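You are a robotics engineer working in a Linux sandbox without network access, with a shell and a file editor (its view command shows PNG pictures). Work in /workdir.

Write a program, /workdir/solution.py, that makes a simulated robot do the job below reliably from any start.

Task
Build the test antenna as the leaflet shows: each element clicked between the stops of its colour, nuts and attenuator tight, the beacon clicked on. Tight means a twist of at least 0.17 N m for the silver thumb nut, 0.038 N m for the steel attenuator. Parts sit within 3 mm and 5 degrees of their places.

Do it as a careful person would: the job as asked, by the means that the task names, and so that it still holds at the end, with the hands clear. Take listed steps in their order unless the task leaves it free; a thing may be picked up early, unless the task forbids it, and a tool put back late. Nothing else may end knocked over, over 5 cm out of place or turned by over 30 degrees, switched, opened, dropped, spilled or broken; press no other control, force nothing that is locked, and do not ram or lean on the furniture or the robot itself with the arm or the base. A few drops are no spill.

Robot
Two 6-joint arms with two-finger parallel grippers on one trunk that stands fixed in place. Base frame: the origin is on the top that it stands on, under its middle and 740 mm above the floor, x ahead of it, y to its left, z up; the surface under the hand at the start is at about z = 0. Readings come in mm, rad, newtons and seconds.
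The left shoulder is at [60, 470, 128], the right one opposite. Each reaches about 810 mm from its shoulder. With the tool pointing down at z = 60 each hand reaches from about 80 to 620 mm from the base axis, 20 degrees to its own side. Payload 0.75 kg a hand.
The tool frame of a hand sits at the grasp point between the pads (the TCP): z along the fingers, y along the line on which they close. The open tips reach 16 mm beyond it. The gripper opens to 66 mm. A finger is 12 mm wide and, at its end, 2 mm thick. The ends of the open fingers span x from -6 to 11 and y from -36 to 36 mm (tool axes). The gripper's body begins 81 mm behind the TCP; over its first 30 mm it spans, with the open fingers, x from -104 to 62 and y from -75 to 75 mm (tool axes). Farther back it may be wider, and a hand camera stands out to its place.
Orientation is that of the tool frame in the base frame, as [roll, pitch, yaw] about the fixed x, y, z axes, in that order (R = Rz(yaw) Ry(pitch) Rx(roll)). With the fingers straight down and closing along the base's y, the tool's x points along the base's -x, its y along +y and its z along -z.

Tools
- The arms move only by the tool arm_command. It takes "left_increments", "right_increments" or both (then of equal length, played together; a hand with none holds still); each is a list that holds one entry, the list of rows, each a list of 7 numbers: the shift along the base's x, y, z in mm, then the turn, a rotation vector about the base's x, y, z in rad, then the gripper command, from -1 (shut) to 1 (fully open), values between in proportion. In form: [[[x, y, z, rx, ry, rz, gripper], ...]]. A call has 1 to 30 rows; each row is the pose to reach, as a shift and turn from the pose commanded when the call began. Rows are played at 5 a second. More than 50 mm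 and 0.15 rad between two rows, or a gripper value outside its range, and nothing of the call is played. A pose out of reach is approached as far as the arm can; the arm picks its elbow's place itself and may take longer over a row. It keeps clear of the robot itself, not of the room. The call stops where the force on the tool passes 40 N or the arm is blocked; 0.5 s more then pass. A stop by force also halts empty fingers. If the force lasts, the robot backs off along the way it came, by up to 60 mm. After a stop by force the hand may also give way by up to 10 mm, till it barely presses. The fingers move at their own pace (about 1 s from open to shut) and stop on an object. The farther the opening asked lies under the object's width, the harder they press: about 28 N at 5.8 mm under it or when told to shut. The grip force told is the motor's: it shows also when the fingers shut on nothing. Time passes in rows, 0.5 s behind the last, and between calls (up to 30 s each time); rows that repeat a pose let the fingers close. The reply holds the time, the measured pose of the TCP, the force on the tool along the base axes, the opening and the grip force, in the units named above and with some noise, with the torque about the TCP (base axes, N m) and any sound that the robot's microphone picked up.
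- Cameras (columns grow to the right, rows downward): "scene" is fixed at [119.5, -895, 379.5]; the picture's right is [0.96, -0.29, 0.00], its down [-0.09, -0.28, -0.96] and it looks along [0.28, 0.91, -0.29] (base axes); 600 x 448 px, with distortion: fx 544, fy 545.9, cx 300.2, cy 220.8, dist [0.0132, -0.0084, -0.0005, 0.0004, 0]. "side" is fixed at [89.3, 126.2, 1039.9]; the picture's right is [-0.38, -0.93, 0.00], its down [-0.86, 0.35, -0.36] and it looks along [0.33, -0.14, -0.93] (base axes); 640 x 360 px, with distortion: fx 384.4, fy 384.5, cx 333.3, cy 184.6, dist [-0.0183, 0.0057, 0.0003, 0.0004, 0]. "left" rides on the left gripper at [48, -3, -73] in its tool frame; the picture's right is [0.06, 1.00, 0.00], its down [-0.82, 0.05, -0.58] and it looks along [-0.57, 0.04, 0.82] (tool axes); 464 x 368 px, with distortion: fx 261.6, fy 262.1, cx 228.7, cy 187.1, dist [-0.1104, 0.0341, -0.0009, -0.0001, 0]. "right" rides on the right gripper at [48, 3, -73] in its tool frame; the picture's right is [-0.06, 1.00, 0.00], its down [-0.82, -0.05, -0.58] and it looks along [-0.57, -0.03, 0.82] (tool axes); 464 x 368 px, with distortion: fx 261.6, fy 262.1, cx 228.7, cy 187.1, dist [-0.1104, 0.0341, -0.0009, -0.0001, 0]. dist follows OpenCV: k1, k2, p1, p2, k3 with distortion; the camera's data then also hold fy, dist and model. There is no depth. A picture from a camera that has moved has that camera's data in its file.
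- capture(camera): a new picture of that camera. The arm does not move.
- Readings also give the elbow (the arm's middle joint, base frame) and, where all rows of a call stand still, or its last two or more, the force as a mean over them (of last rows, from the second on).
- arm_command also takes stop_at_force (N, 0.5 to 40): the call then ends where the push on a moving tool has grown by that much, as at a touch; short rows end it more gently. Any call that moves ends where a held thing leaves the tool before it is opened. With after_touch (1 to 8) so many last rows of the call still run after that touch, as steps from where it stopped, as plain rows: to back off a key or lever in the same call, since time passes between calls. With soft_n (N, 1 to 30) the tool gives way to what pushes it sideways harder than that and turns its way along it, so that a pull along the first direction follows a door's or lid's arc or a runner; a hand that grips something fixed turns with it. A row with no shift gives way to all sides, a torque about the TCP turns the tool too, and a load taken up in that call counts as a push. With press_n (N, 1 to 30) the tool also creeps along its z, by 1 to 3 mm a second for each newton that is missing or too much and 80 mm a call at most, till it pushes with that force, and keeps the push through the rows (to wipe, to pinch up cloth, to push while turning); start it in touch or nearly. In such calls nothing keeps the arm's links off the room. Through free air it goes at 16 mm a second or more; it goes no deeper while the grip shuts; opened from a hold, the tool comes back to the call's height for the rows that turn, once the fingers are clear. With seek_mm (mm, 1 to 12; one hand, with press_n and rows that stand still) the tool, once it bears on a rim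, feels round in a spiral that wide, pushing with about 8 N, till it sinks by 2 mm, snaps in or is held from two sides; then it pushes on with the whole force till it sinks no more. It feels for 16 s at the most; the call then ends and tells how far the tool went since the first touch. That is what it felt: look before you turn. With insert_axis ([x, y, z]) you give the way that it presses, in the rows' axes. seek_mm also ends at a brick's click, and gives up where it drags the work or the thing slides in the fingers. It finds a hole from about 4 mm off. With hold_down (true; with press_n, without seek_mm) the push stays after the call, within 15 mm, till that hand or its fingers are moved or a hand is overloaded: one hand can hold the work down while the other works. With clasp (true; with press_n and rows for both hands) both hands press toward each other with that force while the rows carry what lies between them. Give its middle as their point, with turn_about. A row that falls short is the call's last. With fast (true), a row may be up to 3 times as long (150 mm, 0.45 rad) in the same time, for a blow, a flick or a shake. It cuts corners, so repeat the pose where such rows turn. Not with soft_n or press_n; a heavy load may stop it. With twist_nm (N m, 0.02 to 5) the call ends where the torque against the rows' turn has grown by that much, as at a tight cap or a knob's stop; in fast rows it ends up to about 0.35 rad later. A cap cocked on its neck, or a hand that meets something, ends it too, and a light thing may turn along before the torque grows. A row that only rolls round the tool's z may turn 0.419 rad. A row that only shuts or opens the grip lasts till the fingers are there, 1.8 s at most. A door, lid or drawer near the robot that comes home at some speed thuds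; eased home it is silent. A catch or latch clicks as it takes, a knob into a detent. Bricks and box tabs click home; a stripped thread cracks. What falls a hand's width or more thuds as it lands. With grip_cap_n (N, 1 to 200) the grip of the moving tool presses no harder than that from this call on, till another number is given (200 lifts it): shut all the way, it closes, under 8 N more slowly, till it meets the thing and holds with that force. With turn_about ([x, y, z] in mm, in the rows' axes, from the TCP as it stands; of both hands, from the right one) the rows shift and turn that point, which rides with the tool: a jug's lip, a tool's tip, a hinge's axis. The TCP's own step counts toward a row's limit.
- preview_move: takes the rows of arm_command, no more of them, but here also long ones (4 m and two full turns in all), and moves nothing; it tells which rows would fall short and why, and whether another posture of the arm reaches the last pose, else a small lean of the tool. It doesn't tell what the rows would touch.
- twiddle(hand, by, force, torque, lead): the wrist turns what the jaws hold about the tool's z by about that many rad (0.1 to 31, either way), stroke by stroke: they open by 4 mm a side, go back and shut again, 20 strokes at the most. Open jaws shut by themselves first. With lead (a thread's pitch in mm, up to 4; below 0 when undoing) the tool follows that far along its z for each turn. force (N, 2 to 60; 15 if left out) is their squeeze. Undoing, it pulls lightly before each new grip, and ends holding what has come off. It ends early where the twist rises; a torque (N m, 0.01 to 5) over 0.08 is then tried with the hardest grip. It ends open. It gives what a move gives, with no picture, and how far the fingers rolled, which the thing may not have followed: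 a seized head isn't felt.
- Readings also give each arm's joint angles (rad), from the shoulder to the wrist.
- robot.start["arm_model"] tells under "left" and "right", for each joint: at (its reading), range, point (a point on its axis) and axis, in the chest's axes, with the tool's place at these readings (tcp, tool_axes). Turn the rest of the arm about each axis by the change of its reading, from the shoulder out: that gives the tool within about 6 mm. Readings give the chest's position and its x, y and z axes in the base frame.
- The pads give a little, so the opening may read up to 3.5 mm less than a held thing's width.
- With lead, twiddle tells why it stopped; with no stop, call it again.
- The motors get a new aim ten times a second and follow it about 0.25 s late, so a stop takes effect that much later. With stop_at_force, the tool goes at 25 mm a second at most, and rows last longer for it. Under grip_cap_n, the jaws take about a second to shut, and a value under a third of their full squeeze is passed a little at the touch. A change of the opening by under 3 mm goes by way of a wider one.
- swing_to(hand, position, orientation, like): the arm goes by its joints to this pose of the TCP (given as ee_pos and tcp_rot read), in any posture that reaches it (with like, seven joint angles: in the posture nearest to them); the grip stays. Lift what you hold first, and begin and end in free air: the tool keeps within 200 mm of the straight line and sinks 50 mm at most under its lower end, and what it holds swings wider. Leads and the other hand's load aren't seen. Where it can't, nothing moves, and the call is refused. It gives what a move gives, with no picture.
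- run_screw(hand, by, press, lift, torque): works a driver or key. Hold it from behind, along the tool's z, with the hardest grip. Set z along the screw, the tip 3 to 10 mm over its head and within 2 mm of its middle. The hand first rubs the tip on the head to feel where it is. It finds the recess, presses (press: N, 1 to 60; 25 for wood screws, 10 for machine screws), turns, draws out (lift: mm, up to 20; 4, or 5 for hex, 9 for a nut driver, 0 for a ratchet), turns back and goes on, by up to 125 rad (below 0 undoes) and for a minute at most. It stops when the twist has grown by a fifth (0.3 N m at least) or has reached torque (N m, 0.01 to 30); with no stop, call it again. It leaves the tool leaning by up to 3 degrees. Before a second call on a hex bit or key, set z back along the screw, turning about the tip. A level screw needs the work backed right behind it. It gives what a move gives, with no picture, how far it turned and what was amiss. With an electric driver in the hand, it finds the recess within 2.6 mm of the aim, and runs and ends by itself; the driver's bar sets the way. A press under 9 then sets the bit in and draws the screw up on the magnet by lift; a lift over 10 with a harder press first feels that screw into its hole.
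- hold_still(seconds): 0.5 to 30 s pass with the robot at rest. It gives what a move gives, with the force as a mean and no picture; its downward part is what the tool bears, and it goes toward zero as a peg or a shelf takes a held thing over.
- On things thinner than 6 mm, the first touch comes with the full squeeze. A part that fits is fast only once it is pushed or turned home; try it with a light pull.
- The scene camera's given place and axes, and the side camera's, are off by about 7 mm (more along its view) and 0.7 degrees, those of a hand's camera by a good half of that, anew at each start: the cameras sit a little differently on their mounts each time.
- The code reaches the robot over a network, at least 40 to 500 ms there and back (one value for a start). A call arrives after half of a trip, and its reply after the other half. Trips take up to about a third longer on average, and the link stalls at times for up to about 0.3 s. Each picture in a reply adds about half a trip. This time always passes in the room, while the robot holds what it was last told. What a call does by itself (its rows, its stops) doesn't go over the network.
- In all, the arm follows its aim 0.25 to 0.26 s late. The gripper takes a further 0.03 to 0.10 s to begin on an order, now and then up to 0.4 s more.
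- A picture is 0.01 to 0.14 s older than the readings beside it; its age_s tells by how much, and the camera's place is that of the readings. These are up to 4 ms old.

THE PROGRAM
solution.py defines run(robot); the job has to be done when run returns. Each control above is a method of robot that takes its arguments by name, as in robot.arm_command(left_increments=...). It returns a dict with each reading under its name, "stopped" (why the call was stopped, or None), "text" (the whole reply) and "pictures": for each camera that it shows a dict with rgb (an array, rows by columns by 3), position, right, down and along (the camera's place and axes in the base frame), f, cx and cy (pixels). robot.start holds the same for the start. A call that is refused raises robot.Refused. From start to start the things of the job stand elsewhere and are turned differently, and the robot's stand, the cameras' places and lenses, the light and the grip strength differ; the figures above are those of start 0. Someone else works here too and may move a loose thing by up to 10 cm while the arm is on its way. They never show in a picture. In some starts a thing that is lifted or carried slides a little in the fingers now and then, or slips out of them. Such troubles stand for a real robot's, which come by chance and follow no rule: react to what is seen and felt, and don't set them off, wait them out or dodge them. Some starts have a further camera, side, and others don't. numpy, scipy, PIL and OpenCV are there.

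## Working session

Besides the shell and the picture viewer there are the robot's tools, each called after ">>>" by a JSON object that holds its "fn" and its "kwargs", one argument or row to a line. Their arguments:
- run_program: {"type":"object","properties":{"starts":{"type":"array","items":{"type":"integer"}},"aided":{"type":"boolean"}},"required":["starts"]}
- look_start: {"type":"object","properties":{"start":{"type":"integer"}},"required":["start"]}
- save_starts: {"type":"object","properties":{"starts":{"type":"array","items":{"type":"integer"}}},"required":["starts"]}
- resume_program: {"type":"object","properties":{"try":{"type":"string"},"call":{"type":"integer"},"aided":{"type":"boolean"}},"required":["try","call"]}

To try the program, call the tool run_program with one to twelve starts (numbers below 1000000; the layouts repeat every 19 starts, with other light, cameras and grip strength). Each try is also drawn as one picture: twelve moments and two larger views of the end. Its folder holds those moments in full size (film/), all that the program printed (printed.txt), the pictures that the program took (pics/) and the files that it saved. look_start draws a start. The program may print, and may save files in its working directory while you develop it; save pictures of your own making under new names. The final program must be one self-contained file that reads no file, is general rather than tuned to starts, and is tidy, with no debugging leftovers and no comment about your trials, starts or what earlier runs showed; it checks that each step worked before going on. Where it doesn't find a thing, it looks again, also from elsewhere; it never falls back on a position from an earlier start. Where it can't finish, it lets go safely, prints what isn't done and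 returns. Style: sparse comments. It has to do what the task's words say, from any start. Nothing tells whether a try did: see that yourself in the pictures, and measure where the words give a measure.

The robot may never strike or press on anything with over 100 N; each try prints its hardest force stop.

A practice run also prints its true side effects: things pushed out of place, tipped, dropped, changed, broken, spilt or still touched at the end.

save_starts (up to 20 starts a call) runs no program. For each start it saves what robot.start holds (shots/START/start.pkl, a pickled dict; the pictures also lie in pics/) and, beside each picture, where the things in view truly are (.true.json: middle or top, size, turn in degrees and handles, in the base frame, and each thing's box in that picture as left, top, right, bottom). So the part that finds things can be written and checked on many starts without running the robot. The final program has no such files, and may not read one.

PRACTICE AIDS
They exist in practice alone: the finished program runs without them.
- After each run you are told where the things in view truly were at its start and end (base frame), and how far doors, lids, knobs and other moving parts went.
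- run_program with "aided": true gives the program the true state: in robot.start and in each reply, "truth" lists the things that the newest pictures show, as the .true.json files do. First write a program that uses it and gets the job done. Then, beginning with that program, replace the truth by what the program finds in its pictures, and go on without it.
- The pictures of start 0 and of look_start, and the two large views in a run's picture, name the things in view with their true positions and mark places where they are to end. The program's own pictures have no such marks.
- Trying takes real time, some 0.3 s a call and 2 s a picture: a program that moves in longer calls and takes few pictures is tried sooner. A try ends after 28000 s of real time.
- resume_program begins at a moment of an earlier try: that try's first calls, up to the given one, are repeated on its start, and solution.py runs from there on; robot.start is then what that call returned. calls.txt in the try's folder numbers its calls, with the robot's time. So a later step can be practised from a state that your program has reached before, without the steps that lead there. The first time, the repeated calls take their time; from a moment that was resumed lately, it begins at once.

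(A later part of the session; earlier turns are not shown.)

View /workdir/v/a.png

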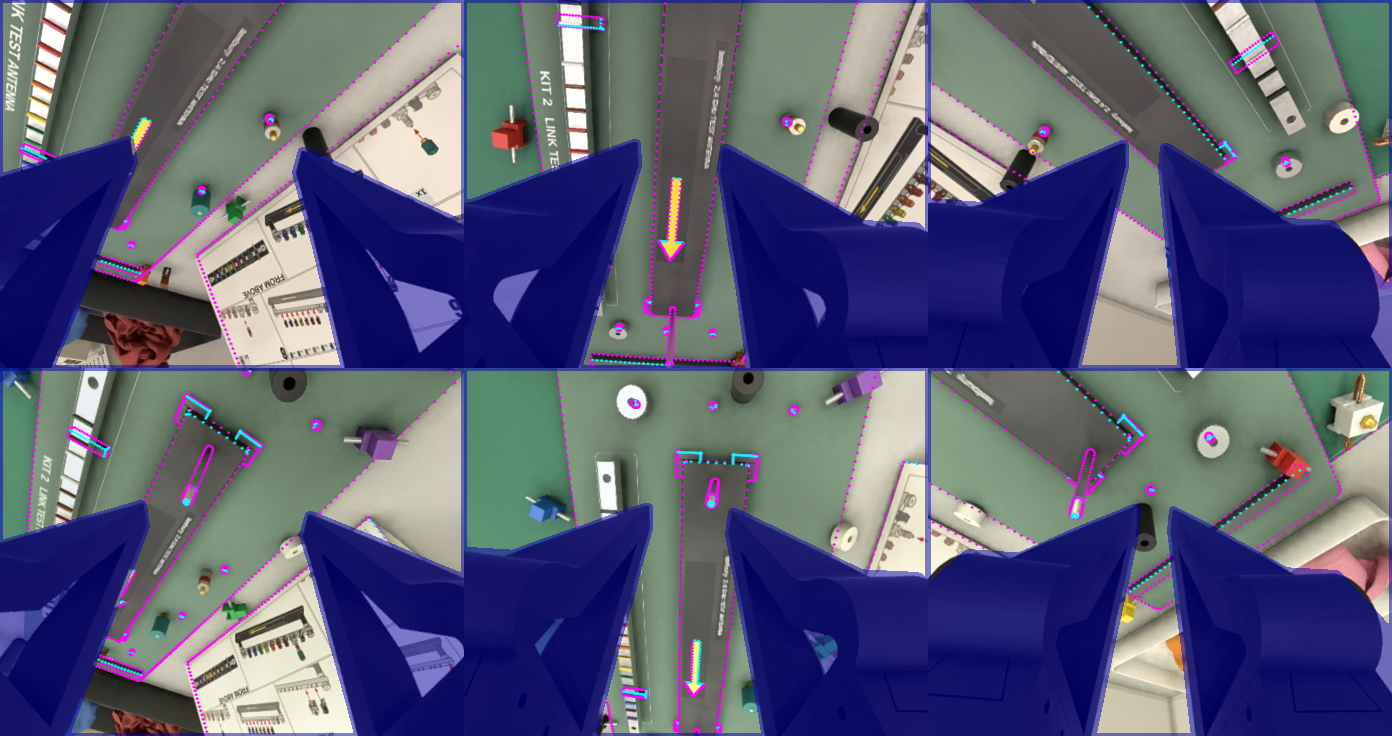

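```bash
cd /workdir; ls -la; ls src runs; wc -l src/*.py; cat src/10_geom.py src/20_shape.py src/25_kit.py
```

```text
total 248
drwxr-xr-x  8 agent agent  4096 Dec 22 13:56 .
drwxr-xr-x 22 root  root   4096 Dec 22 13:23 ..
-rw-r--r--  1 agent agent  2484 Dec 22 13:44 P.json
-rw-r--r--  1 agent agent  1729 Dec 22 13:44 armfit.py
-rw-r--r--  1 agent agent  2344 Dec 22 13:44 armfit2.py
-rw-r--r--  1 agent agent  4875 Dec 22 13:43 ba.py
-rw-r--r--  1 agent agent  1405 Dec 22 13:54 band.py
-rw-r--r--  1 agent agent  1891 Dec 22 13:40 cal0.py
-rw-r--r--  1 agent agent 27358 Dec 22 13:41 cams0.pkl
-rw-r--r--  1 agent agent 96598 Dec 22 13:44 cams1.pkl
-rw-r--r--  1 agent agent  1115 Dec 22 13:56 dev.py
-rw-r--r--  1 agent agent  1696 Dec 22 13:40 dev0.py
-rw-r--r--  1 agent agent  2871 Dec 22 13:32 exbase.py
-rw-r--r--  1 agent agent  2523 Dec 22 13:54 fing.py
-rw-r--r--  1 agent agent  2986 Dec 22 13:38 fit0.py
-rw-r--r--  1 agent agent   670 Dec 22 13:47 idn.py
-rw-r--r--  1 agent agent   906 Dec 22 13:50 idn2.py
-rw-r--r--  1 agent agent  1106 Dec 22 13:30 kin0.py
-rw-r--r--  1 agent agent  4316 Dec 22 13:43 models.py
-rw-r--r--  1 agent agent   802 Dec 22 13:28 mont.py
-rw-r--r--  1 agent agent  1420 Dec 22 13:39 ortho0.py
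drwxr-xr-x  2 agent agent  4096 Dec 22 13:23 pics
drwxr-xr-x 13 agent agent  4096 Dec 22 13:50 runs
drwxr-xr-x 37 agent agent  4096 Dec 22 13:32 shots
-rw-r--r--  1 agent agent   564 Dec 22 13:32 showlog.py
-rw-r--r--  1 agent agent  3614 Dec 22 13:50 solution.py
drwxr-xr-x  2 agent agent  4096 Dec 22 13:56 src
drwxr-xr-x  3 agent agent  4096 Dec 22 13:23 start0
-rw-r--r--  1 agent agent   765 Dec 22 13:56 t1.py
-rw-r--r--  1 agent agent   794 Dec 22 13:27 tab.py
drwxr-xr-x  2 agent agent  4096 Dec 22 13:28 v
runs:
002_start1
003_start0
005_start1
006_start1
006_start101
006_start18
006_start23
007_start1
008_start1
008_start2
009_start2

src:
10_geom.py
20_shape.py
25_kit.py
30_view.py
40_arm.py
   96 src/10_geom.py
   91 src/20_shape.py
   94 src/25_kit.py
  141 src/30_view.py
  260 src/40_arm.py
  682 total
"""Builds the test antenna: posts, bushes, boom, nuts, elements, attenuator and beacon."""
import itertools

import cv2
import numpy as np
from scipy.spatial import ConvexHull
from scipy.spatial.transform import Rotation

cv2.setNumThreads(1)

# ---------------------------------------------------------------- geometry (mm, poses are 4 x 4)

EX, EY, EZ = np.eye(3)
DEG = np.pi / 180
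DOWN = np.diag([-1.0, 1.0, -1.0])
norm = np.linalg.norm


def unit(v):
    v = np.asarray(v, float)
    return v / (norm(v, axis=-1, keepdims=True) + 1e-12)


def skew(v):
    return np.array([[0, -v[2], v[1]], [v[2], 0, -v[0]], [-v[1], v[0], 0]])


def rot(v):
    return cv2.Rodrigues(np.array(v, float))[0]


def rotvec(R):
    return Rotation.from_matrix(R[:3, :3]).as_rotvec()


def rx(deg):
    return rot(EX * deg * DEG)


def ry(deg):
    return rot(EY * deg * DEG)


def rz(deg):
    return rot(EZ * deg * DEG)


def angle(a, b):
    return np.arccos(np.clip(unit(a) @ unit(b), -1, 1)) / DEG


def onto(a, b):
    return rot(unit(np.cross(a, b)) * angle(a, b) * DEG)


def pose(p=(0, 0, 0), R=np.eye(3)):
    T = np.eye(4)
    T[:3, :3], T[:3, 3] = R, p
    return T


def inv(T):
    return pose(-T[:3, 3] @ T[:3, :3], T[:3, :3].T)


def at(T, P):
    return np.asarray(P, float) @ T[:3, :3].T + T[:3, 3]


def shifted(T, v):
    return pose(T[:3, 3] + v, T[:3, :3])


def turned(T, R, about):
    return pose(about + R @ (T[:3, 3] - about), R @ T[:3, :3])


def step(x):
    return pose(x[:3], rot(x[3:]))


def unstep(T):
    return np.r_[T[:3, 3], rotvec(T)]


def adjoint(T):
    A = np.zeros((6, 6))
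    A[:3, :3] = A[3:, 3:] = T[:3, :3]
    A[:3, 3:] = skew(T[:3, 3]) @ T[:3, :3]
    return A


def spread(mm, deg):
    return np.diag(np.r_[np.ones(3) * mm, np.ones(3) * deg * DEG] ** 2)


# ---------------------------------------------------------------- solids


def box(x, y, z):
    sides = [(-s, s) if np.isscalar(s) else s for s in (x, y, z)]
    return np.array(list(itertools.product(*sides)), float)


def lathe(*profile, n=20):
    a = (np.arange(n) + 0.5) * 2 * np.pi / n
    k = 2 / (1 + np.cos(np.pi / n)) if n > 6 else 1
    return np.concatenate([np.c_[k * r * np.cos(a), k * r * np.sin(a), np.full(n, z)] for r, z in profile])


def drum(r, z0, z1, n=20):
    return lathe((r, z0), (r, z1), n=n)


def slab(x, y, z, r):
    return np.concatenate([drum(r, *z, n=16) + c for c in box(x - r, y - r, (0,))])


class Shape:
    """A union of convex solids, each given as (vertices, material), with points along its edges and faces."""

    def __init__(self, solids, spacing=2.0):
        self.solids = [v for v, _ in solids]
        self.material = np.array([MATERIALS.index(m) for _, m in solids])
        planes, edges, faces = [], [], []
        rng = np.random.default_rng(0)
        for k, V in enumerate(self.solids):
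            hull = ConvexHull(V)
            eq = hull.equations
            planes.append(eq[np.unique(eq.round(4) + 0.0, axis=0, return_index=True)[1]])
            gap = min(spacing, max(1.5, np.ptp(V, axis=0).max() / 15))
            for i, m in itertools.product(range(len(eq)), range(3)):
                j = hull.neighbors[i, m]
                if j > i and eq[i, :3] @ eq[j, :3] < 0.9999:
                    a, b = V[np.delete(hull.simplices[i], m)]
                    n = max(1, round(norm(b - a) / gap)) if norm(b - a) > 0.5 else 0
                    edges += [[*(a + (b - a) * (s + 0.5) / n), *((b - a) / n), *eq[i, :3], *eq[j, :3], k]
                              for s in range(n)]
            tri = V[hull.simplices]
            area = norm(np.cross(tri[:, 1] - tri[:, 0], tri[:, 2] - tri[:, 0]), axis=1) / 2
            i = rng.choice(len(tri), int(area.sum() / (1.6 * spacing) ** 2) + 1, p=area / area.sum())
            points = np.einsum("nk,nkd->nd", rng.dirichlet([1, 1, 1], len(i)), tri[i])
            faces.append(np.c_[points, eq[i, :3], np.full(len(i), k)])
        self.first = np.cumsum([0] + [len(p) for p in planes[:-1]])
        self.planes = np.concatenate(planes).astype("f4")
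        E, F = np.array(edges), np.concatenate(faces)
        E = E[self.real(E[:, :3], E[:, 6:9], E[:, 9:12], E[:, 12].astype(int))]
        F = F[self.distance(F[:, :3] + 0.02 * F[:, 3:6]) > 0]
        self.points, self.along, self.n1, self.n2 = np.split(E[:, :12], 4, axis=1)
        self.owner = E[:, 12].astype(int)
        self.sharp = (self.n1 * self.n2).sum(1) < 0.8
        self.skin, self.skin_normal, self.skin_material = F[:, :3], F[:, 3:6], self.material[F[:, 6].astype(int)]
        V = np.concatenate(self.solids)
        self.hull = V[ConvexHull(V).vertices]

    def distances(self, P):
        return np.maximum.reduceat(P.astype("f4") @ self.planes[:, :3].T + self.planes[:, 3], self.first, axis=-1)

    def distance(self, P):
        return self.distances(P).min(-1)

    def real(self, P, n1, n2, owner):
        """Drops edges that are buried or lie in a flat face of one material."""
        same = self.material[None] == self.material[owner, None]
        a, b = [((self.distances(P + 0.3 * unit(m - n * (m * n).sum(1)[:, None]) - 0.01 * n) < 0) & same).any(1)
                for m, n in ((n1, n2), (n2, n1))]
        return (a == b) & (self.distance(P + 0.03 * (n1 + n2) + 0.0) > -0.1) & np.any(
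            [self.distance(P + 0.03 * n - 0.01 * m) > 0 for m, n in ((n1, n2), (n2, n1))], axis=0)

    def hits(self, eye, P):
        """Where each solid is first met on the way from the eye (0) to each point (1)."""
        a = self.planes[:, :3] @ eye.astype("f4") + self.planes[:, 3]
        b = self.planes[:, :3] @ (P - eye).astype("f4").T
        t = -a[:, None] / np.where(b == 0, 1e-9, b)
        enter = np.maximum.reduceat(np.where(b < 0, t, 0), self.first)
        leave = np.minimum.reduceat(np.where(b < 0, np.inf, t), self.first)
        return np.where(enter < leave - 1e-4, enter, np.inf)

    def hides(self, eye, P):
        return self.hits(eye, P).min(0, initial=np.inf) < 1 - 0.3 / norm(P - eye, axis=1)

    def facing(self, eye):
        f1, f2 = [((eye - self.points) * n).sum(1) > 0 for n in (self.n1, self.n2)]
        i = np.flatnonzero((f1 != f2) | (f1 & self.sharp))
        return i, (f1 != f2)[i]


# ---------------------------------------------------------------- the kit, in the bench's frame

# Per material: range of log brightness, log(R/G), log(B/G), spread along and across that hue.
COLOURS = {
    "table": (-0.5, 0.3, 0.01, -0.03, 0.05, 0.05), "board": (-0.7, -0.15, -0.16, -0.1, 0.05, 0.04),
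    "mat": (-0.7, -0.15, -0.43, -0.15, 0.1, 0.05), "dark": (-1.9, -0.6, 0.0, 0.01, 0.06, 0.05),
    "paper": (-0.1, 0.6, 0.02, -0.04, 0.04, 0.04), "hole": (-2.8, -0.5, 0.01, 0.0, 0.2, 0.2),
    "metal": (-0.7, 0.6, -0.03, -0.02, 0.09, 0.04), "steel": (-0.8, 0.6, -0.02, -0.1, 0.08, 0.05),
    "gold": (-1.0, 0.5, 0.13, -0.65, 0.25, 0.08), "copper": (-0.8, 0.5, 0.45, -0.5, 0.3, 0.12),
    "black": (-2.6, -0.8, -0.01, -0.03, 0.08, 0.08), "white": (-0.6, 0.6, -0.01, -0.05, 0.05, 0.05),
    "cream": (-0.6, 0.6, 0.01, -0.07, 0.08, 0.04), "brown": (-1.5, -0.3, 0.42, -0.3, 0.17, 0.08),
    "red": (-1.0, 0.5, 1.05, -0.1, 0.35, 0.1), "orange": (-0.85, 0.5, 0.6, -0.8, 0.3, 0.12),
    "yellow": (-0.6, 0.6, 0.12, -1.05, 0.4, 0.08), "green": (-1.0, 0.3, -0.85, -0.6, 0.3, 0.08),
    "blue": (-1.0, 0.4, -0.55, 0.5, 0.25, 0.1), "purple": (-1.2, 0.3, 0.42, 0.65, 0.25, 0.1),
    "teal": (-1.2, 0.1, -0.7, 0.0, 0.25, 0.08),
}
MATERIALS = list(COLOURS)
PALETTE = np.array(list(COLOURS.values()), "f4")

# Per element: the middle of its stops along the boom, and its length.
ELEMENTS = {"white": (-102.2, 62), "black": (-138.2, 68), "brown": (-64, 55), "red": (-30, 54), "orange": (4, 53),
            "yellow": (38, 52), "green": (72, 51), "blue": (106, 50), "purple": (140.1, 49)}
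BASE_X, BASE_TOP, STUD_Y, STUD_TOP, BOARD_TOP = 365.6, 21.5, 176.2, 103.8, 8.0
LEG, BOOM_SIDE = 9.6, 15.0


def bench():
    arrow = (BASE_TOP - 1, BASE_TOP + 0.2)
    S = [(slab(130, 380, (0, BOARD_TOP), 10) + [355, 0, 0], "board"),
         (slab(150, 243.7, (0, 0.3), 10) + [140.5, 98.5, 0], "mat"),
         (slab(27.8, 191.8, (BOARD_TOP, BASE_TOP), 4) + [BASE_X, 0, 0], "dark"),
         (box(4.4, (-72, 0.1), arrow) + [357.3, 0, 0], "yellow"),
         (np.r_[box(13.2, (-72,), arrow), box((0,), (-98,), arrow)] + [357.3, 0, 0], "yellow"),
         (box((0, 2), 203.1, (0, 330)) @ ry(30).T + [526.1, 0, 8.5], "paper")]
    for s in (-1, 1):
        stud = [BASE_X, s * STUD_Y, 0]
        S += [(box(112.7, 7, (BOARD_TOP, 17.4)) + [361.1, s * 320.3, 0], "dark"),
              (box(16.8, 3.7, (BOARD_TOP, 15)) + [273, s * 120.1, 0], "dark"),
              (drum(2.9, BASE_TOP, 90.5, 12) + stud, "steel"),
              (lathe((2.9, 90.5), (2.9, STUD_TOP - 2), (1.4, STUD_TOP), n=12) + stud, "metal")]
        S += [(drum(2.5, BOARD_TOP, 15, 12) + [x, s * y, 0], "dark")
              for x, y in ((295, 236), (360, 236), (425, 236), (450, 60))]
        for t in (-1, 1):
            S += [(box((t * 27.8, t * 34.5), (s * 178, s * 198.5), (BOARD_TOP, 12.5)) + [BASE_X, 0, 0], "dark"),
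                  (box((t * 14, t * 34.5), (s * 191.8, s * 198.5), (BOARD_TOP, 12.5)) + [BASE_X, 0, 0], "dark")]
    return Shape(S, 7)


def saddle(half, colour):
    legs = [np.r_[box(half, (s * 7.7, s * 11.3), (4, LEG)), box(half, (s * 10, s * 11.3), (0,))] for s in (-1, 1)]
    return [(solid, colour) for solid in [box(half, 11.3, (LEG, 16.6))] + legs]


def parts():
    S = {colour: saddle(6.8, colour) + [(box(6.8, 6.8, (16.6, 32)), colour),
                                        (drum(1.3, -n / 2, n / 2, 12) @ rx(90).T + [0, 0, 14.3], "metal")]
         for colour, (_, n) in ELEMENTS.items()}
    S["white"] = saddle(10.9, "white") + [
        (box(10.9, 10, (16.6, 30)), "white"), (drum(4.6, 30, 32.6, 12), "gold"), (drum(2.9, 32.6, 39, 12), "gold"),
        (np.r_[box(1, 27, (15.5, 23.5)), box(1, 31, (19.5,))], "copper")]
    S["post"] = [(drum(9.9, 0, 46), "black"), (drum(3.4, -0.1, 46.1, 12), "hole")]
    S["bush"] = [(drum(12, 0, 12, 28), "cream"), (drum(3.4, -0.1, 12.1, 12), "hole")]
    S["nut"] = [(drum(12.3, 3.7, 14, 28), "metal"), (drum(7, 0, 3.7, 12), "metal"), (drum(3.2, -0.1, 14.1, 12), "hole")]
    S["attenuator"] = [(drum(6.8, 0, 25.7), "steel"), (drum(6.9, 13.5, 20.9), "red"), (drum(2.7, 25.7, 34, 12), "gold")]
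    S["beacon"] = [(drum(10.7, 10, 35.1), "teal"), (drum(6.2, 0, 10), "gold")]
    S["boom"] = [(box(190, 7.5, (0, BOOM_SIDE)), "metal")]
    for s in (-1, 1):
        S["boom"] += [(drum(3.7, -0.1, BOOM_SIDE + 0.1, 12) + [s * STUD_Y, 0, 0], "hole")]
        S["boom"] += [(box(1.3, 7.5, (BOOM_SIDE, 18.2)) + [x + s * (13 if colour == "white" else 9), 0, 0], colour)
                      for colour, (x, _) in ELEMENTS.items()]
    return {kind: Shape(solids, 3 if kind == "boom" else 1.5) for kind, solids in S.items()}


def finger(s, *depths):
    return np.concatenate([box((-1.4 - 0.358 * d, 8.63 + 0.206 * d), (s * 0.099 * d, s * (1.43 + 0.42 * d)), (15.9 - d,))
                           for d in depths])


BENCH, SHAPES = bench(), parts()
# The two bins, the leaflet's prop and the wall.
FURNITURE = Shape([(v, "dark") for v in (
    box((200, 640), (397, 560), (0, 62)), box((195, 725), (-560, -389), (0, 95)),
    np.r_[box((535, 740), 205, (0,)), box((695,), 205, (290,))], box((745, 760), 560, (0, 400)))], 12)

TIP = np.array([3.6, 0, 15.9])
FINGERS = {s: Shape([(finger(s, 0, 50), "black")]) for s in (-1, 1)}
JAW = Shape([(finger(1, 0, 95), "black"), (box((10, 36), (4, 26), (-70, -40)), "black")], 12)
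JAW_SLICES = [finger(1, d, d + 15) for d in range(0, 90, 15)] + [box((0, 26), (5, 26), (-70, -44))]
# The gripper's body with its cameras and the wrist, grown by a margin.
PALM = Shape([(v, "black") for v in (
    box((-38, 36), 82, (-135, -64)), box((30, 70), 20, (-110, -60)),
    box((-114, -45), 34, (-165, -96)), box((-50, 45), 42, (-245, -120)))], 12)
```

```bash
cd /workdir; cat src/30_view.py src/40_arm.py
```

```text
# ---------------------------------------------------------------- pictures


def tones(rgb):
    """Log brightness and two log colour ratios."""
    L = np.log(rgb + np.float32(0.06))
    return np.stack([np.log(rgb.max(-1) + np.float32(0.06)), L[..., 0] - L[..., 1], L[..., 2] - L[..., 1]], -1)


def likeness(tone, material):
    lo, hi, a, b, along, across = np.moveaxis(PALETTE[material], -1, 0)
    size = np.hypot(a, b) + 1e-6
    da, db = tone[..., 1] - a, tone[..., 2] - b
    off = np.maximum(np.maximum(lo - tone[..., 0], tone[..., 0] - hi), 0) / 0.15
    d = off ** 2 + ((da * a + db * b) / size / along) ** 2 + ((db * a - da * b) / size / across) ** 2
    return 1 / (1 + (d / 3) ** 2)


def sample(image, uv):
    flat = np.clip(uv, -9, 9999).astype("f4").reshape(-1, 2)
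    rows = np.pad(flat, ((0, 1024 - len(flat) % 1024), (0, 0))).reshape(-1, 1024, 2)
    out = cv2.remap(image, rows, None, cv2.INTER_LINEAR, borderMode=cv2.BORDER_REPLICATE)
    return out.reshape((-1,) + image.shape[2:])[:len(flat)].reshape(uv.shape[:-1] + image.shape[2:])


class View:
    """A picture, its camera's pose T, and what is known to stand in the way."""

    def __init__(self, picture, T, white):
        self.raw, self.T = picture["rgb"], T
        self.focal = np.array([picture["f"], picture.get("fy", picture["f"])])
        self.middle = np.array([picture["cx"], picture["cy"]])
        self.dist = np.array(picture.get("dist", np.zeros(5)), float)
        self.free = np.zeros(self.raw.shape[:2], np.uint8)
        self.free[3:-3, 3:-3] = 1
        self.screens = []
        self.balance(white)

    def balance(self, white):
        rgb = self.raw.astype("f4")
        burnt = np.clip((rgb.min(-1, keepdims=True) - 215) / 35, 0, 1)
        rgb /= np.float32(white)
        self.rgb = rgb + burnt * (rgb.mean(-1, keepdims=True) - rgb)

    def project(self, X):
        z = np.maximum(X[..., 2], 1)
        x, y = np.clip(X[..., 0] / z, -2, 2), np.clip(X[..., 1] / z, -2, 2)
        k1, k2, p1, p2 = self.dist[:4]
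        r = x * x + y * y
        k = 1 + r * (k1 + k2 * r) + 2 * (p1 * y + p2 * x)
        return np.stack([x * k + p2 * r, y * k + p1 * r], -1) * self.focal + self.middle

    def pixel(self, P):
        return self.project(at(inv(self.T), P))

    def rays(self, uv):
        xy = ((np.array(uv, float) - self.middle) / self.focal).reshape(-1, 1, 2)
        xy = cv2.undistortPoints(xy, np.eye(3), self.dist)[:, 0]
        return unit(np.c_[xy, np.ones(len(xy))]) @ self.T[:3, :3].T

    def ground(self, uv, z):
        d = self.rays(uv)
        return self.T[:3, 3] + d * ((z - self.T[2, 3]) / np.minimum(d[:, 2], -0.01))[:, None]

    def sees(self, P):
        ok = sample(self.free, self.pixel(P)) > 0
        for shape, T in self.screens:
            Ti = inv(T)
            ok[ok] = ~shape.hides(at(Ti, self.T[:3, 3]), at(Ti, P[ok]))
        return ok

    def outline(self, shape, T):
        """The visible edge points: index, whether on a solid's outline, pixel, outward normal, length."""
        C = inv(self.T) @ T
        eye = inv(C)[:3, 3]
        i, rim = shape.facing(eye)
        ok = self.sees(at(T, shape.points[i]))
        ok[ok] = ~shape.hides(eye, shape.points[i[ok]])
        i, rim = i[ok], rim[ok]
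        P = shape.points[i]
        uv, ahead, out = self.project(at(C, [P, P + 0.1 * shape.along[i], P + 0.1 * (shape.n1[i] + shape.n2[i])]))
        normal = unit(ahead - uv)[:, ::-1] * [1, -1]
        normal *= np.where(((out - uv) * normal).sum(1) < 0, -1, 1)[:, None]
        return i, rim, uv, normal, 10 * norm(ahead - uv, axis=1)

    def match(self, shape, T, reach):
        """For each edge point: the best edges nearby (offset, strength) and how it shifts with the pose."""
        i, rim, uv, normal, length = self.outline(shape, T)
        stride = 0.5 if reach < 6 else 1.0
        pad, half = int(2 / stride), int(1 / stride)
        s = np.arange(-int(reach / stride) - pad, int(reach / stride) + pad + 1) * stride
        line = uv[:, None] + s[:, None] * normal[:, None]
        side = (normal[:, ::-1] * [1, -1] * np.clip(length / 3, 0.5, 2)[:, None])[:, None]
        rgb = sample(self.rgb, np.stack([line - side, line, line + side])).mean(0)
        like = likeness(tones(rgb), shape.material[shape.owner[i], None])
        slope = norm(np.roll(rgb, -half, 1) - np.roll(rgb, half, 1), axis=2)
        before, after = np.roll(slope, 1, 1), np.roll(slope, -1, 1)
        inner = np.maximum(np.roll(like, pad, 1), np.roll(like, half, 1))
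        outer = np.roll(like, -pad, 1)
        contrast = slope / np.sqrt(rgb.mean(2) + 0.15)
        strength = contrast ** 2 / (contrast ** 2 + 0.07 ** 2) * (0.1 + 0.9 * inner)
        strength *= np.where(rim[:, None], 1 - 0.6 * outer, 0.1 + 0.6 * outer)
        strength *= (slope > before) & (slope >= after) & (abs(s) <= reach) & (sample(self.free, line) > 0)
        offset = s + 0.5 * stride * (after - before) / np.maximum(2 * slope - before - after, 1e-6)
        best = np.argsort(-strength, 1)[:, :3]
        strength, offset = np.take_along_axis(strength, best, 1), np.take_along_axis(offset, best, 1)
        P = shape.points[i]
        moved = self.project(at(inv(self.T) @ T, P + 0.1 * np.eye(3)[:, None]))
        g = 10 * ((moved - uv) * normal).sum(2).T
        return dict(index=i, offset=np.where(strength > 0, offset, 99), strength=strength, rim=rim,
                    weight=np.minimum(length, 6) / 6, J=np.c_[g, np.cross(P, g)])


def assign(m, shift, sigma):
    r = m["offset"] - shift[:, None]
    w = m["strength"] * np.exp(-0.5 * (r / sigma) ** 2)
    total = w.sum(1)
    return (w * r).sum(1) / (total + 1e-9), m["weight"] * total / (total + 0.25)


def fit(views, shape, T0, cov, reaches=(8, 3), start=None):
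    """Fits a shape's pose to the edges in the views; cov is that of T0, in its own axes.

    Gives the pose, the information gained, and the share of the outline that was found."""
    prior = np.linalg.inv(cov)
    T = T0 if start is None else start
    for reach in reaches:
        found = [v.match(shape, T, reach) for v in views]
        m = {key: np.concatenate([f[key] for f in found]) for key in found[0]}
        J, x, off = m["J"], np.zeros(6), unstep(inv(T0) @ T)
        for sigma in np.geomspace(reach / 2, max(0.6, reach / 8), 6):
            r, w = assign(m, J @ x, sigma)
            w = w / (0.8 * sigma) ** 2
            gained = J.T * w @ J
            x += np.linalg.solve(gained + prior, J.T @ (w * r) - prior @ (off + x))
        T = T @ step(x)
    hit = (m["strength"] * np.exp(-0.5 * (m["offset"] - (J @ x)[:, None]) ** 2)).max(1, initial=0)
    w = m["weight"] * np.where(m["rim"], 1, 0.3)
    return T, gained, float(np.minimum(hit / 0.4, 1) @ w / (w.sum() + 1))


# ---------------------------------------------------------------- an arm

UPPER, FORE, HAND = np.array([59.5, 0, 300.0]), 300.0, 199.9
LOWEST = np.array([-2.9, -1.2, 0.42, -1.5, 0.35, -2.98])
HIGHEST = np.array([2.9, 1.19, 2.7, 1.5, 2.13, 2.98])
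OPEN = 66.0


class Trouble(Exception):
    pass


class Arm:
    """Kinematics, calibrated from the hand's pictures, and moves that allow for the joints' friction.

    cal holds the offsets of the joints, of the camera on its mount, and of the arm's foot on the bench."""

    def __init__(self, robot, name):
        self.robot, self.name = robot, name
        self.side = 1 if name == "left" else -1
        self.shoulder = np.add(robot.start["arm_model"][name]["point"][1], robot.start["chest position"])
        self.read(robot.start)
        picture = robot.start["pictures"][name]
        axes = np.c_[picture["right"], picture["down"], picture["along"]]
        self.given_mount = step(unstep(inv(self.chain(self.q)[2]) @ pose(picture["position"], axes)))
        self.adopt(np.zeros(18))
        self.info = np.diag(np.r_[np.array([1, 1, 1, 3, 3, 3]) * DEG, [5] * 3, [0.5 * DEG] * 3,
                                  40, 200, 5, [0.5 * DEG] * 2, 3 * DEG] ** -2)
        self.white = np.full(3, 185.0)
        self.slack = np.zeros(6)
        self.opening = OPEN
        self.held = None

    def adopt(self, cal):
        self.cal = cal
        self.mount = self.given_mount @ step(cal[6:12])
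        self.foot = pose(self.shoulder) @ step(cal[12:]) @ pose(-self.shoulder)

    def read(self, reply):
        self.reply = reply
        R = Rotation.from_euler("xyz", reply[self.name + "_tcp_rot"]).as_matrix()
        self.q = self.angles(pose(reply[self.name + "_ee_pos"], R))
        self.gap = reply[self.name + "_finger_gap"]
        self.force = np.array(reply[self.name + "_contact_force"], float)
        return reply

    def chain(self, q):
        """Points on the joints' axes, the axes, and the tool's pose, as the robot reckons them."""
        s, q = -self.side, q / DEG
        R1 = rz(s * q[0]) @ ry(q[1])
        R2 = R1 @ ry(q[2])
        R4 = R2 @ rz(s * q[3]) @ ry(q[4])
        elbow = self.shoulder + R1 @ UPPER
        wrist = elbow + FORE * R2[:, 2]
        return (np.array([self.shoulder, self.shoulder, elbow, wrist, wrist, wrist]),
                np.array([s * EZ, R1[:, 1], R1[:, 1], s * R2[:, 2], R4[:, 1], s * R4[:, 2]]),
                pose(wrist + HAND * R4[:, 2], R4 @ rz(s * q[5])))

    def angles(self, T):
        s, upper, bend = -self.side, norm(UPPER), np.arctan2(UPPER[0], UPPER[2])
        w = T[:3, 3] - HAND * T[:3, 2] - self.shoulder
        waist = np.arctan2(w[1], w[0])
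        e = np.arccos(np.clip((w @ w - upper ** 2 - FORE ** 2) / (2 * upper * FORE), -1, 1))
        lean = np.arctan2(np.hypot(w[0], w[1]), w[2]) - np.arctan2(FORE * np.sin(e), upper + FORE * np.cos(e))
        M = (rot(waist * EZ) @ rot((lean + e) * EY)).T @ T[:3, :3]
        return np.array([s * waist, lean - bend, e + bend, s * np.arctan2(M[1, 2], M[0, 2]),
                         np.arccos(np.clip(M[2, 2], -1, 1)), s * np.arctan2(M[2, 1], -M[2, 0])])

    def tool(self, q=None):
        return self.foot @ self.chain((self.q if q is None else q) + self.cal[:6])[2]

    def joints(self, T):
        return self.angles(inv(self.foot) @ T) - self.cal[:6]

    def reaches(self, T):
        q = self.joints(T)
        return bool(np.all((LOWEST < q) & (q < HIGHEST)))

    def jacobian(self, point, q=None):
        origins, axes, _ = self.chain((self.q if q is None else q) + self.cal[:6])
        axes = axes @ self.foot[:3, :3].T
        return np.r_[np.cross(axes, point - at(self.foot, origins)).T, axes.T]

    # ---- moves

    def aim(self, q, slack):
        """The command that rests the joints at q; slack is where each stands in its band of friction (-1 to 1)."""
        origins, axes, T = self.chain(q)
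        load = np.zeros(6)
        for kg, middle, n in ((0.8, 0.3 * origins[1] + 0.7 * origins[2], 2),
                              (0.85, 0.4 * origins[2] + 0.6 * origins[3], 3), (0.9, at(T, [-12, 0, -125]), 5)):
            load[:n] -= 9.81e-3 * kg * np.cross(axes[:n], middle - origins[:n])[:, 2]
        band = [0.16, 0.53, 0.03, 0.15, 0.23, 0.25] + abs(load) * [0, 0.08, 0.13, 0.25, 0.4, 0]
        return self.chain(q + DEG * (band * slack - 0.15 * load))[2]

    def play(self, path, opening=None, slack=None, **options):
        """Plays joint angles row by row, until the end or a stop."""
        self.opening = self.opening if opening is None else opening
        grip = float(np.clip(2 * self.opening / OPEN - 1, -1, 1))
        q, s, aim = self.q, self.slack, self.aim(self.q, self.slack)
        origin, rows = aim, []
        for goal in path:
            s = np.clip(s + (goal - q) / (0.15 * DEG), -1, 1) if slack is None else slack
            new = self.aim(goal, s)
            shift, turn = new[:3, 3] - aim[:3, 3], rotvec(new @ inv(aim))
            n = int(max(norm(shift) / 49, norm(turn) / 0.148)) + 1
            rows += [(pose(aim[:3, 3] + shift * k / n, rot(turn * k / n) @ aim[:3, :3]), s) for k in range(1, n + 1)]
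            q, aim = goal, new
        for k in range(0, len(rows), 30):
            steps = [[*(T[:3, 3] - origin[:3, 3]), *rotvec(T @ inv(origin)), grip] for T, _ in rows[k:k + 30]]
            self.read(self.robot.arm_command(**{self.name + "_increments": [np.array(steps).tolist()]}, **options))
            origin, self.slack = rows[k:k + 30][-1]
            if self.reply["stopped"]:
                self.slack = np.zeros(6)
                break
        return self.reply

    def between(self, a, b, pace=35.0):
        """Joint angles from a to b, at most pace mm apart."""
        T = [self.tool(a + (b - a) * t) for t in np.linspace(0, 1, 4)]
        n = 3 * max(max(norm(v[:3, 3] - u[:3, 3]) / pace, norm(rotvec(v @ inv(u))) / 0.125) for u, v in zip(T, T[1:]))
        return list(np.linspace(a, b, int(n) + 2)[1:])

    def straight(self, A, B, pace=20.0):
        shift, turn = B[:3, 3] - A[:3, 3], rotvec(B @ inv(A))
        n = int(max(norm(shift) / pace, norm(turn) / 0.125)) + 1
        return [self.joints(pose(A[:3, 3] + shift * k / n, rot(turn * k / n) @ A[:3, :3])) for k in range(1, n + 1)]

    def line(self, T, pace=20.0, **options):
        return self.play(self.straight(self.tool(), T, pace), **options)

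    def grip(self, opening, **options):
        return self.play([self.q], opening, **options)

    def settle(self, T, point=TIP, across=0.35, along=1.2, deg=(0.6, 0.6, 0.6), tries=8):
        """Corrects until a point of the tool is where the pose T has it, sparing the joints reversals."""
        tolerance = np.r_[across, across, along, np.array(deg) * DEG]
        for attempt in range(tries + 1):
            now = self.tool()
            error = np.r_[at(T, point) - at(now, point), rotvec(T @ inv(now))] / tolerance
            miss = max(norm(error[:2]), *abs(error[2:]))
            if miss < 1 or attempt == tries:
                return miss
            J = self.jacobian(at(now, point)) / tolerance[:, None]
            choices = []
            for free in itertools.product((1, 0), repeat=6):
                dq = np.linalg.lstsq(J * free, error, rcond=None)[0] * free
                cost = np.array([0.3, 1.5, 0.6, 0.2, 0.3, 0.05]) @ (abs(np.sign(dq) - self.slack) / 2 * free)
                choices.append((cost + 0.02 * sum(free) + 2 * np.sum((J @ dq - error) ** 4), tuple(dq)))
            dq, before, was = np.array(min(choices)[1]), self.q, self.slack
            slack = np.where(dq == 0, was, was + 0.65 * (np.sign(dq) - was))
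            self.play([before + dq], slack=slack)
            moved = (self.q - before) * np.sign(dq) > np.maximum(0.4 * abs(dq), 0.03 * DEG)
            self.slack = np.where(dq == 0, was, np.where(moved, np.sign(dq), np.clip(slack, -0.5, 0.5)))

    # ---- pictures

    def look(self):
        picture = self.robot.capture(camera=self.name)["pictures"][self.name]
        view = View(picture, None, self.white)
        view.q, view.gap = self.q, self.gap
        self.pose_view(view)
        return view

    def pose_view(self, view, margin=3):
        view.tool = self.tool(view.q)
        view.T = view.tool @ self.mount
        view.free[3:-3, 3:-3] = 1
        for s, solid in itertools.product((-1, 1), JAW_SLICES):
            uv = view.pixel(at(view.tool, (solid + [0, view.gap / 2, 0]) * [1, s, 1]))
            outline = cv2.convexHull(uv.round().astype(np.int32))
            cv2.fillConvexPoly(view.free, outline, 0)
            cv2.polylines(view.free, [outline], True, 0, 2 * margin)

    def camera_jacobian(self, view):
        ahead = np.kron(np.eye(2), view.T[:3, :3].T)
        foot = adjoint(inv(view.T) @ self.foot @ pose(self.shoulder))
        return np.c_[ahead @ self.jacobian(view.T[:3, 3], view.q), np.eye(6), foot]

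    def calibrate(self, views, reaches, fingers=False):
        """Refines cal so that the bench, and the fingers if asked, fit the edges in the views."""
        start = self.cal
        for reach in reaches:
            terms = []
            for view in views:
                J = self.camera_jacobian(view)
                terms.append((view.match(BENCH, np.eye(4), reach), -adjoint(view.T), J))
                if fingers:
                    view.free[3:-3, 3:-3] = 1
                    for s, shape in FINGERS.items():
                        T = pose([0, s * view.gap / 2, 0])
                        m = view.match(shape, view.tool @ T, 2 * reach - 3)
                        m["weight"] *= m["rim"] & (shape.points[m["index"], 2] > -28)
                        terms.append((m, -adjoint(inv(T) @ self.mount), np.eye(6, 18, 6)))
            x = np.zeros(18)
            for sigma in np.geomspace(reach / 2, max(0.6, reach / 8), 5):
                info, pull = self.info.copy(), self.info @ (start - self.cal - x)
                for m, A, J in terms:
                    G = m["J"] @ A
                    r, w = assign(m, G @ (J @ x), sigma)
                    H = G.T * w @ G / sigma ** 2
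                    damped = J.T @ np.linalg.inv(np.eye(6) + H @ spread(0.25, 0.06))
                    info += damped @ H @ J
                    pull += damped @ (G.T @ (w * r)) / sigma ** 2
                x += np.linalg.solve(info, pull)
            self.adopt(self.cal + x)
            for view in views:
                self.pose_view(view, max(3, int(reach)))
        self.info = info

    def locate(self, views):
        """Finds the bench with no first guess: lays what is green in the views over its plan, then calibrates."""
        plan = np.zeros((300, 400), "f4")
        for solid, material in zip(BENCH.solids, BENCH.material):
            corners = cv2.convexHull((solid[:, 1::-1] / 4 + [200, 50]).round().astype(np.int32))
            cv2.fillConvexPoly(plan, corners, float(MATERIALS[material] in ("board", "mat")))
        rays, green, raw = [], [], []
        for view in views:
            self.pose_view(view, 25)
            v, u = np.nonzero(view.free[::9, ::9])
            raw.append(cv2.blur(view.raw, (5, 5))[9 * v, 9 * u] + 5.0)
            green.append(np.log(raw[-1]) @ [-1, 2, -1])
            rays.append(view.rays(9 * np.c_[u, v]) @ view.T[:3, :3])
        raw, green = np.concatenate(raw), np.concatenate(green)
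        green = np.clip((green - np.median(green[abs(green - 0.04) < 0.12]) - 0.06) / 0.12, 0, 1)
        scale = np.diag(self.info) ** -0.5

        def floor(z):
            self.adopt(z * scale)
            points = []
            for view, d in zip(views, rays):
                C = self.tool(view.q) @ self.mount
                d = d @ C[:3, :3].T
                points.append(C[:3, 3] + d * ((6 - C[2, 3]) / np.minimum(d[:, 2], -0.05))[:, None])
            return np.concatenate(points)

        def misfit(z, soft):
            return sample(soft, floor(z)[:, 1::-1] / 4 + [200, 50]) - green

        def descend(z, blurs):
            for blur in blurs:
                soft = cv2.GaussianBlur(plan, (0, 0), blur / 4)
                for _ in range(3):
                    J = np.stack([(misfit(z + e, soft) - misfit(z - e, soft)) / (2 * e.max())
                                  for e in np.diag(np.minimum(0.3, 3 / scale))], 1)
                    z = z - np.linalg.solve(J.T @ J + np.eye(18), J.T @ misfit(z, soft) + z)
            return np.sum(misfit(z, soft) ** 2) + z @ z, tuple(z)

        rough = min(descend(np.eye(18)[13] * y / scale, (25,)) for y in (-150, -50, 50, 150))[1]
        P = floor(np.array(descend(np.array(rough), (14, 7))[1]))
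        board = (green > 0.9) & (abs(P[:, 0] - 355) < 115) & (abs(P[:, 1]) < 365)
        if board.sum() < 100:
            raise Trouble("the bench is not in sight")
        self.white = (np.median(raw[board], axis=0) - 5) / [0.547, 0.65, 0.588]
        for view in views:
            view.balance(self.white)
            self.pose_view(view, 20)
        self.calibrate(views, (20, 12, 8, 5, 3), fingers=True)
```

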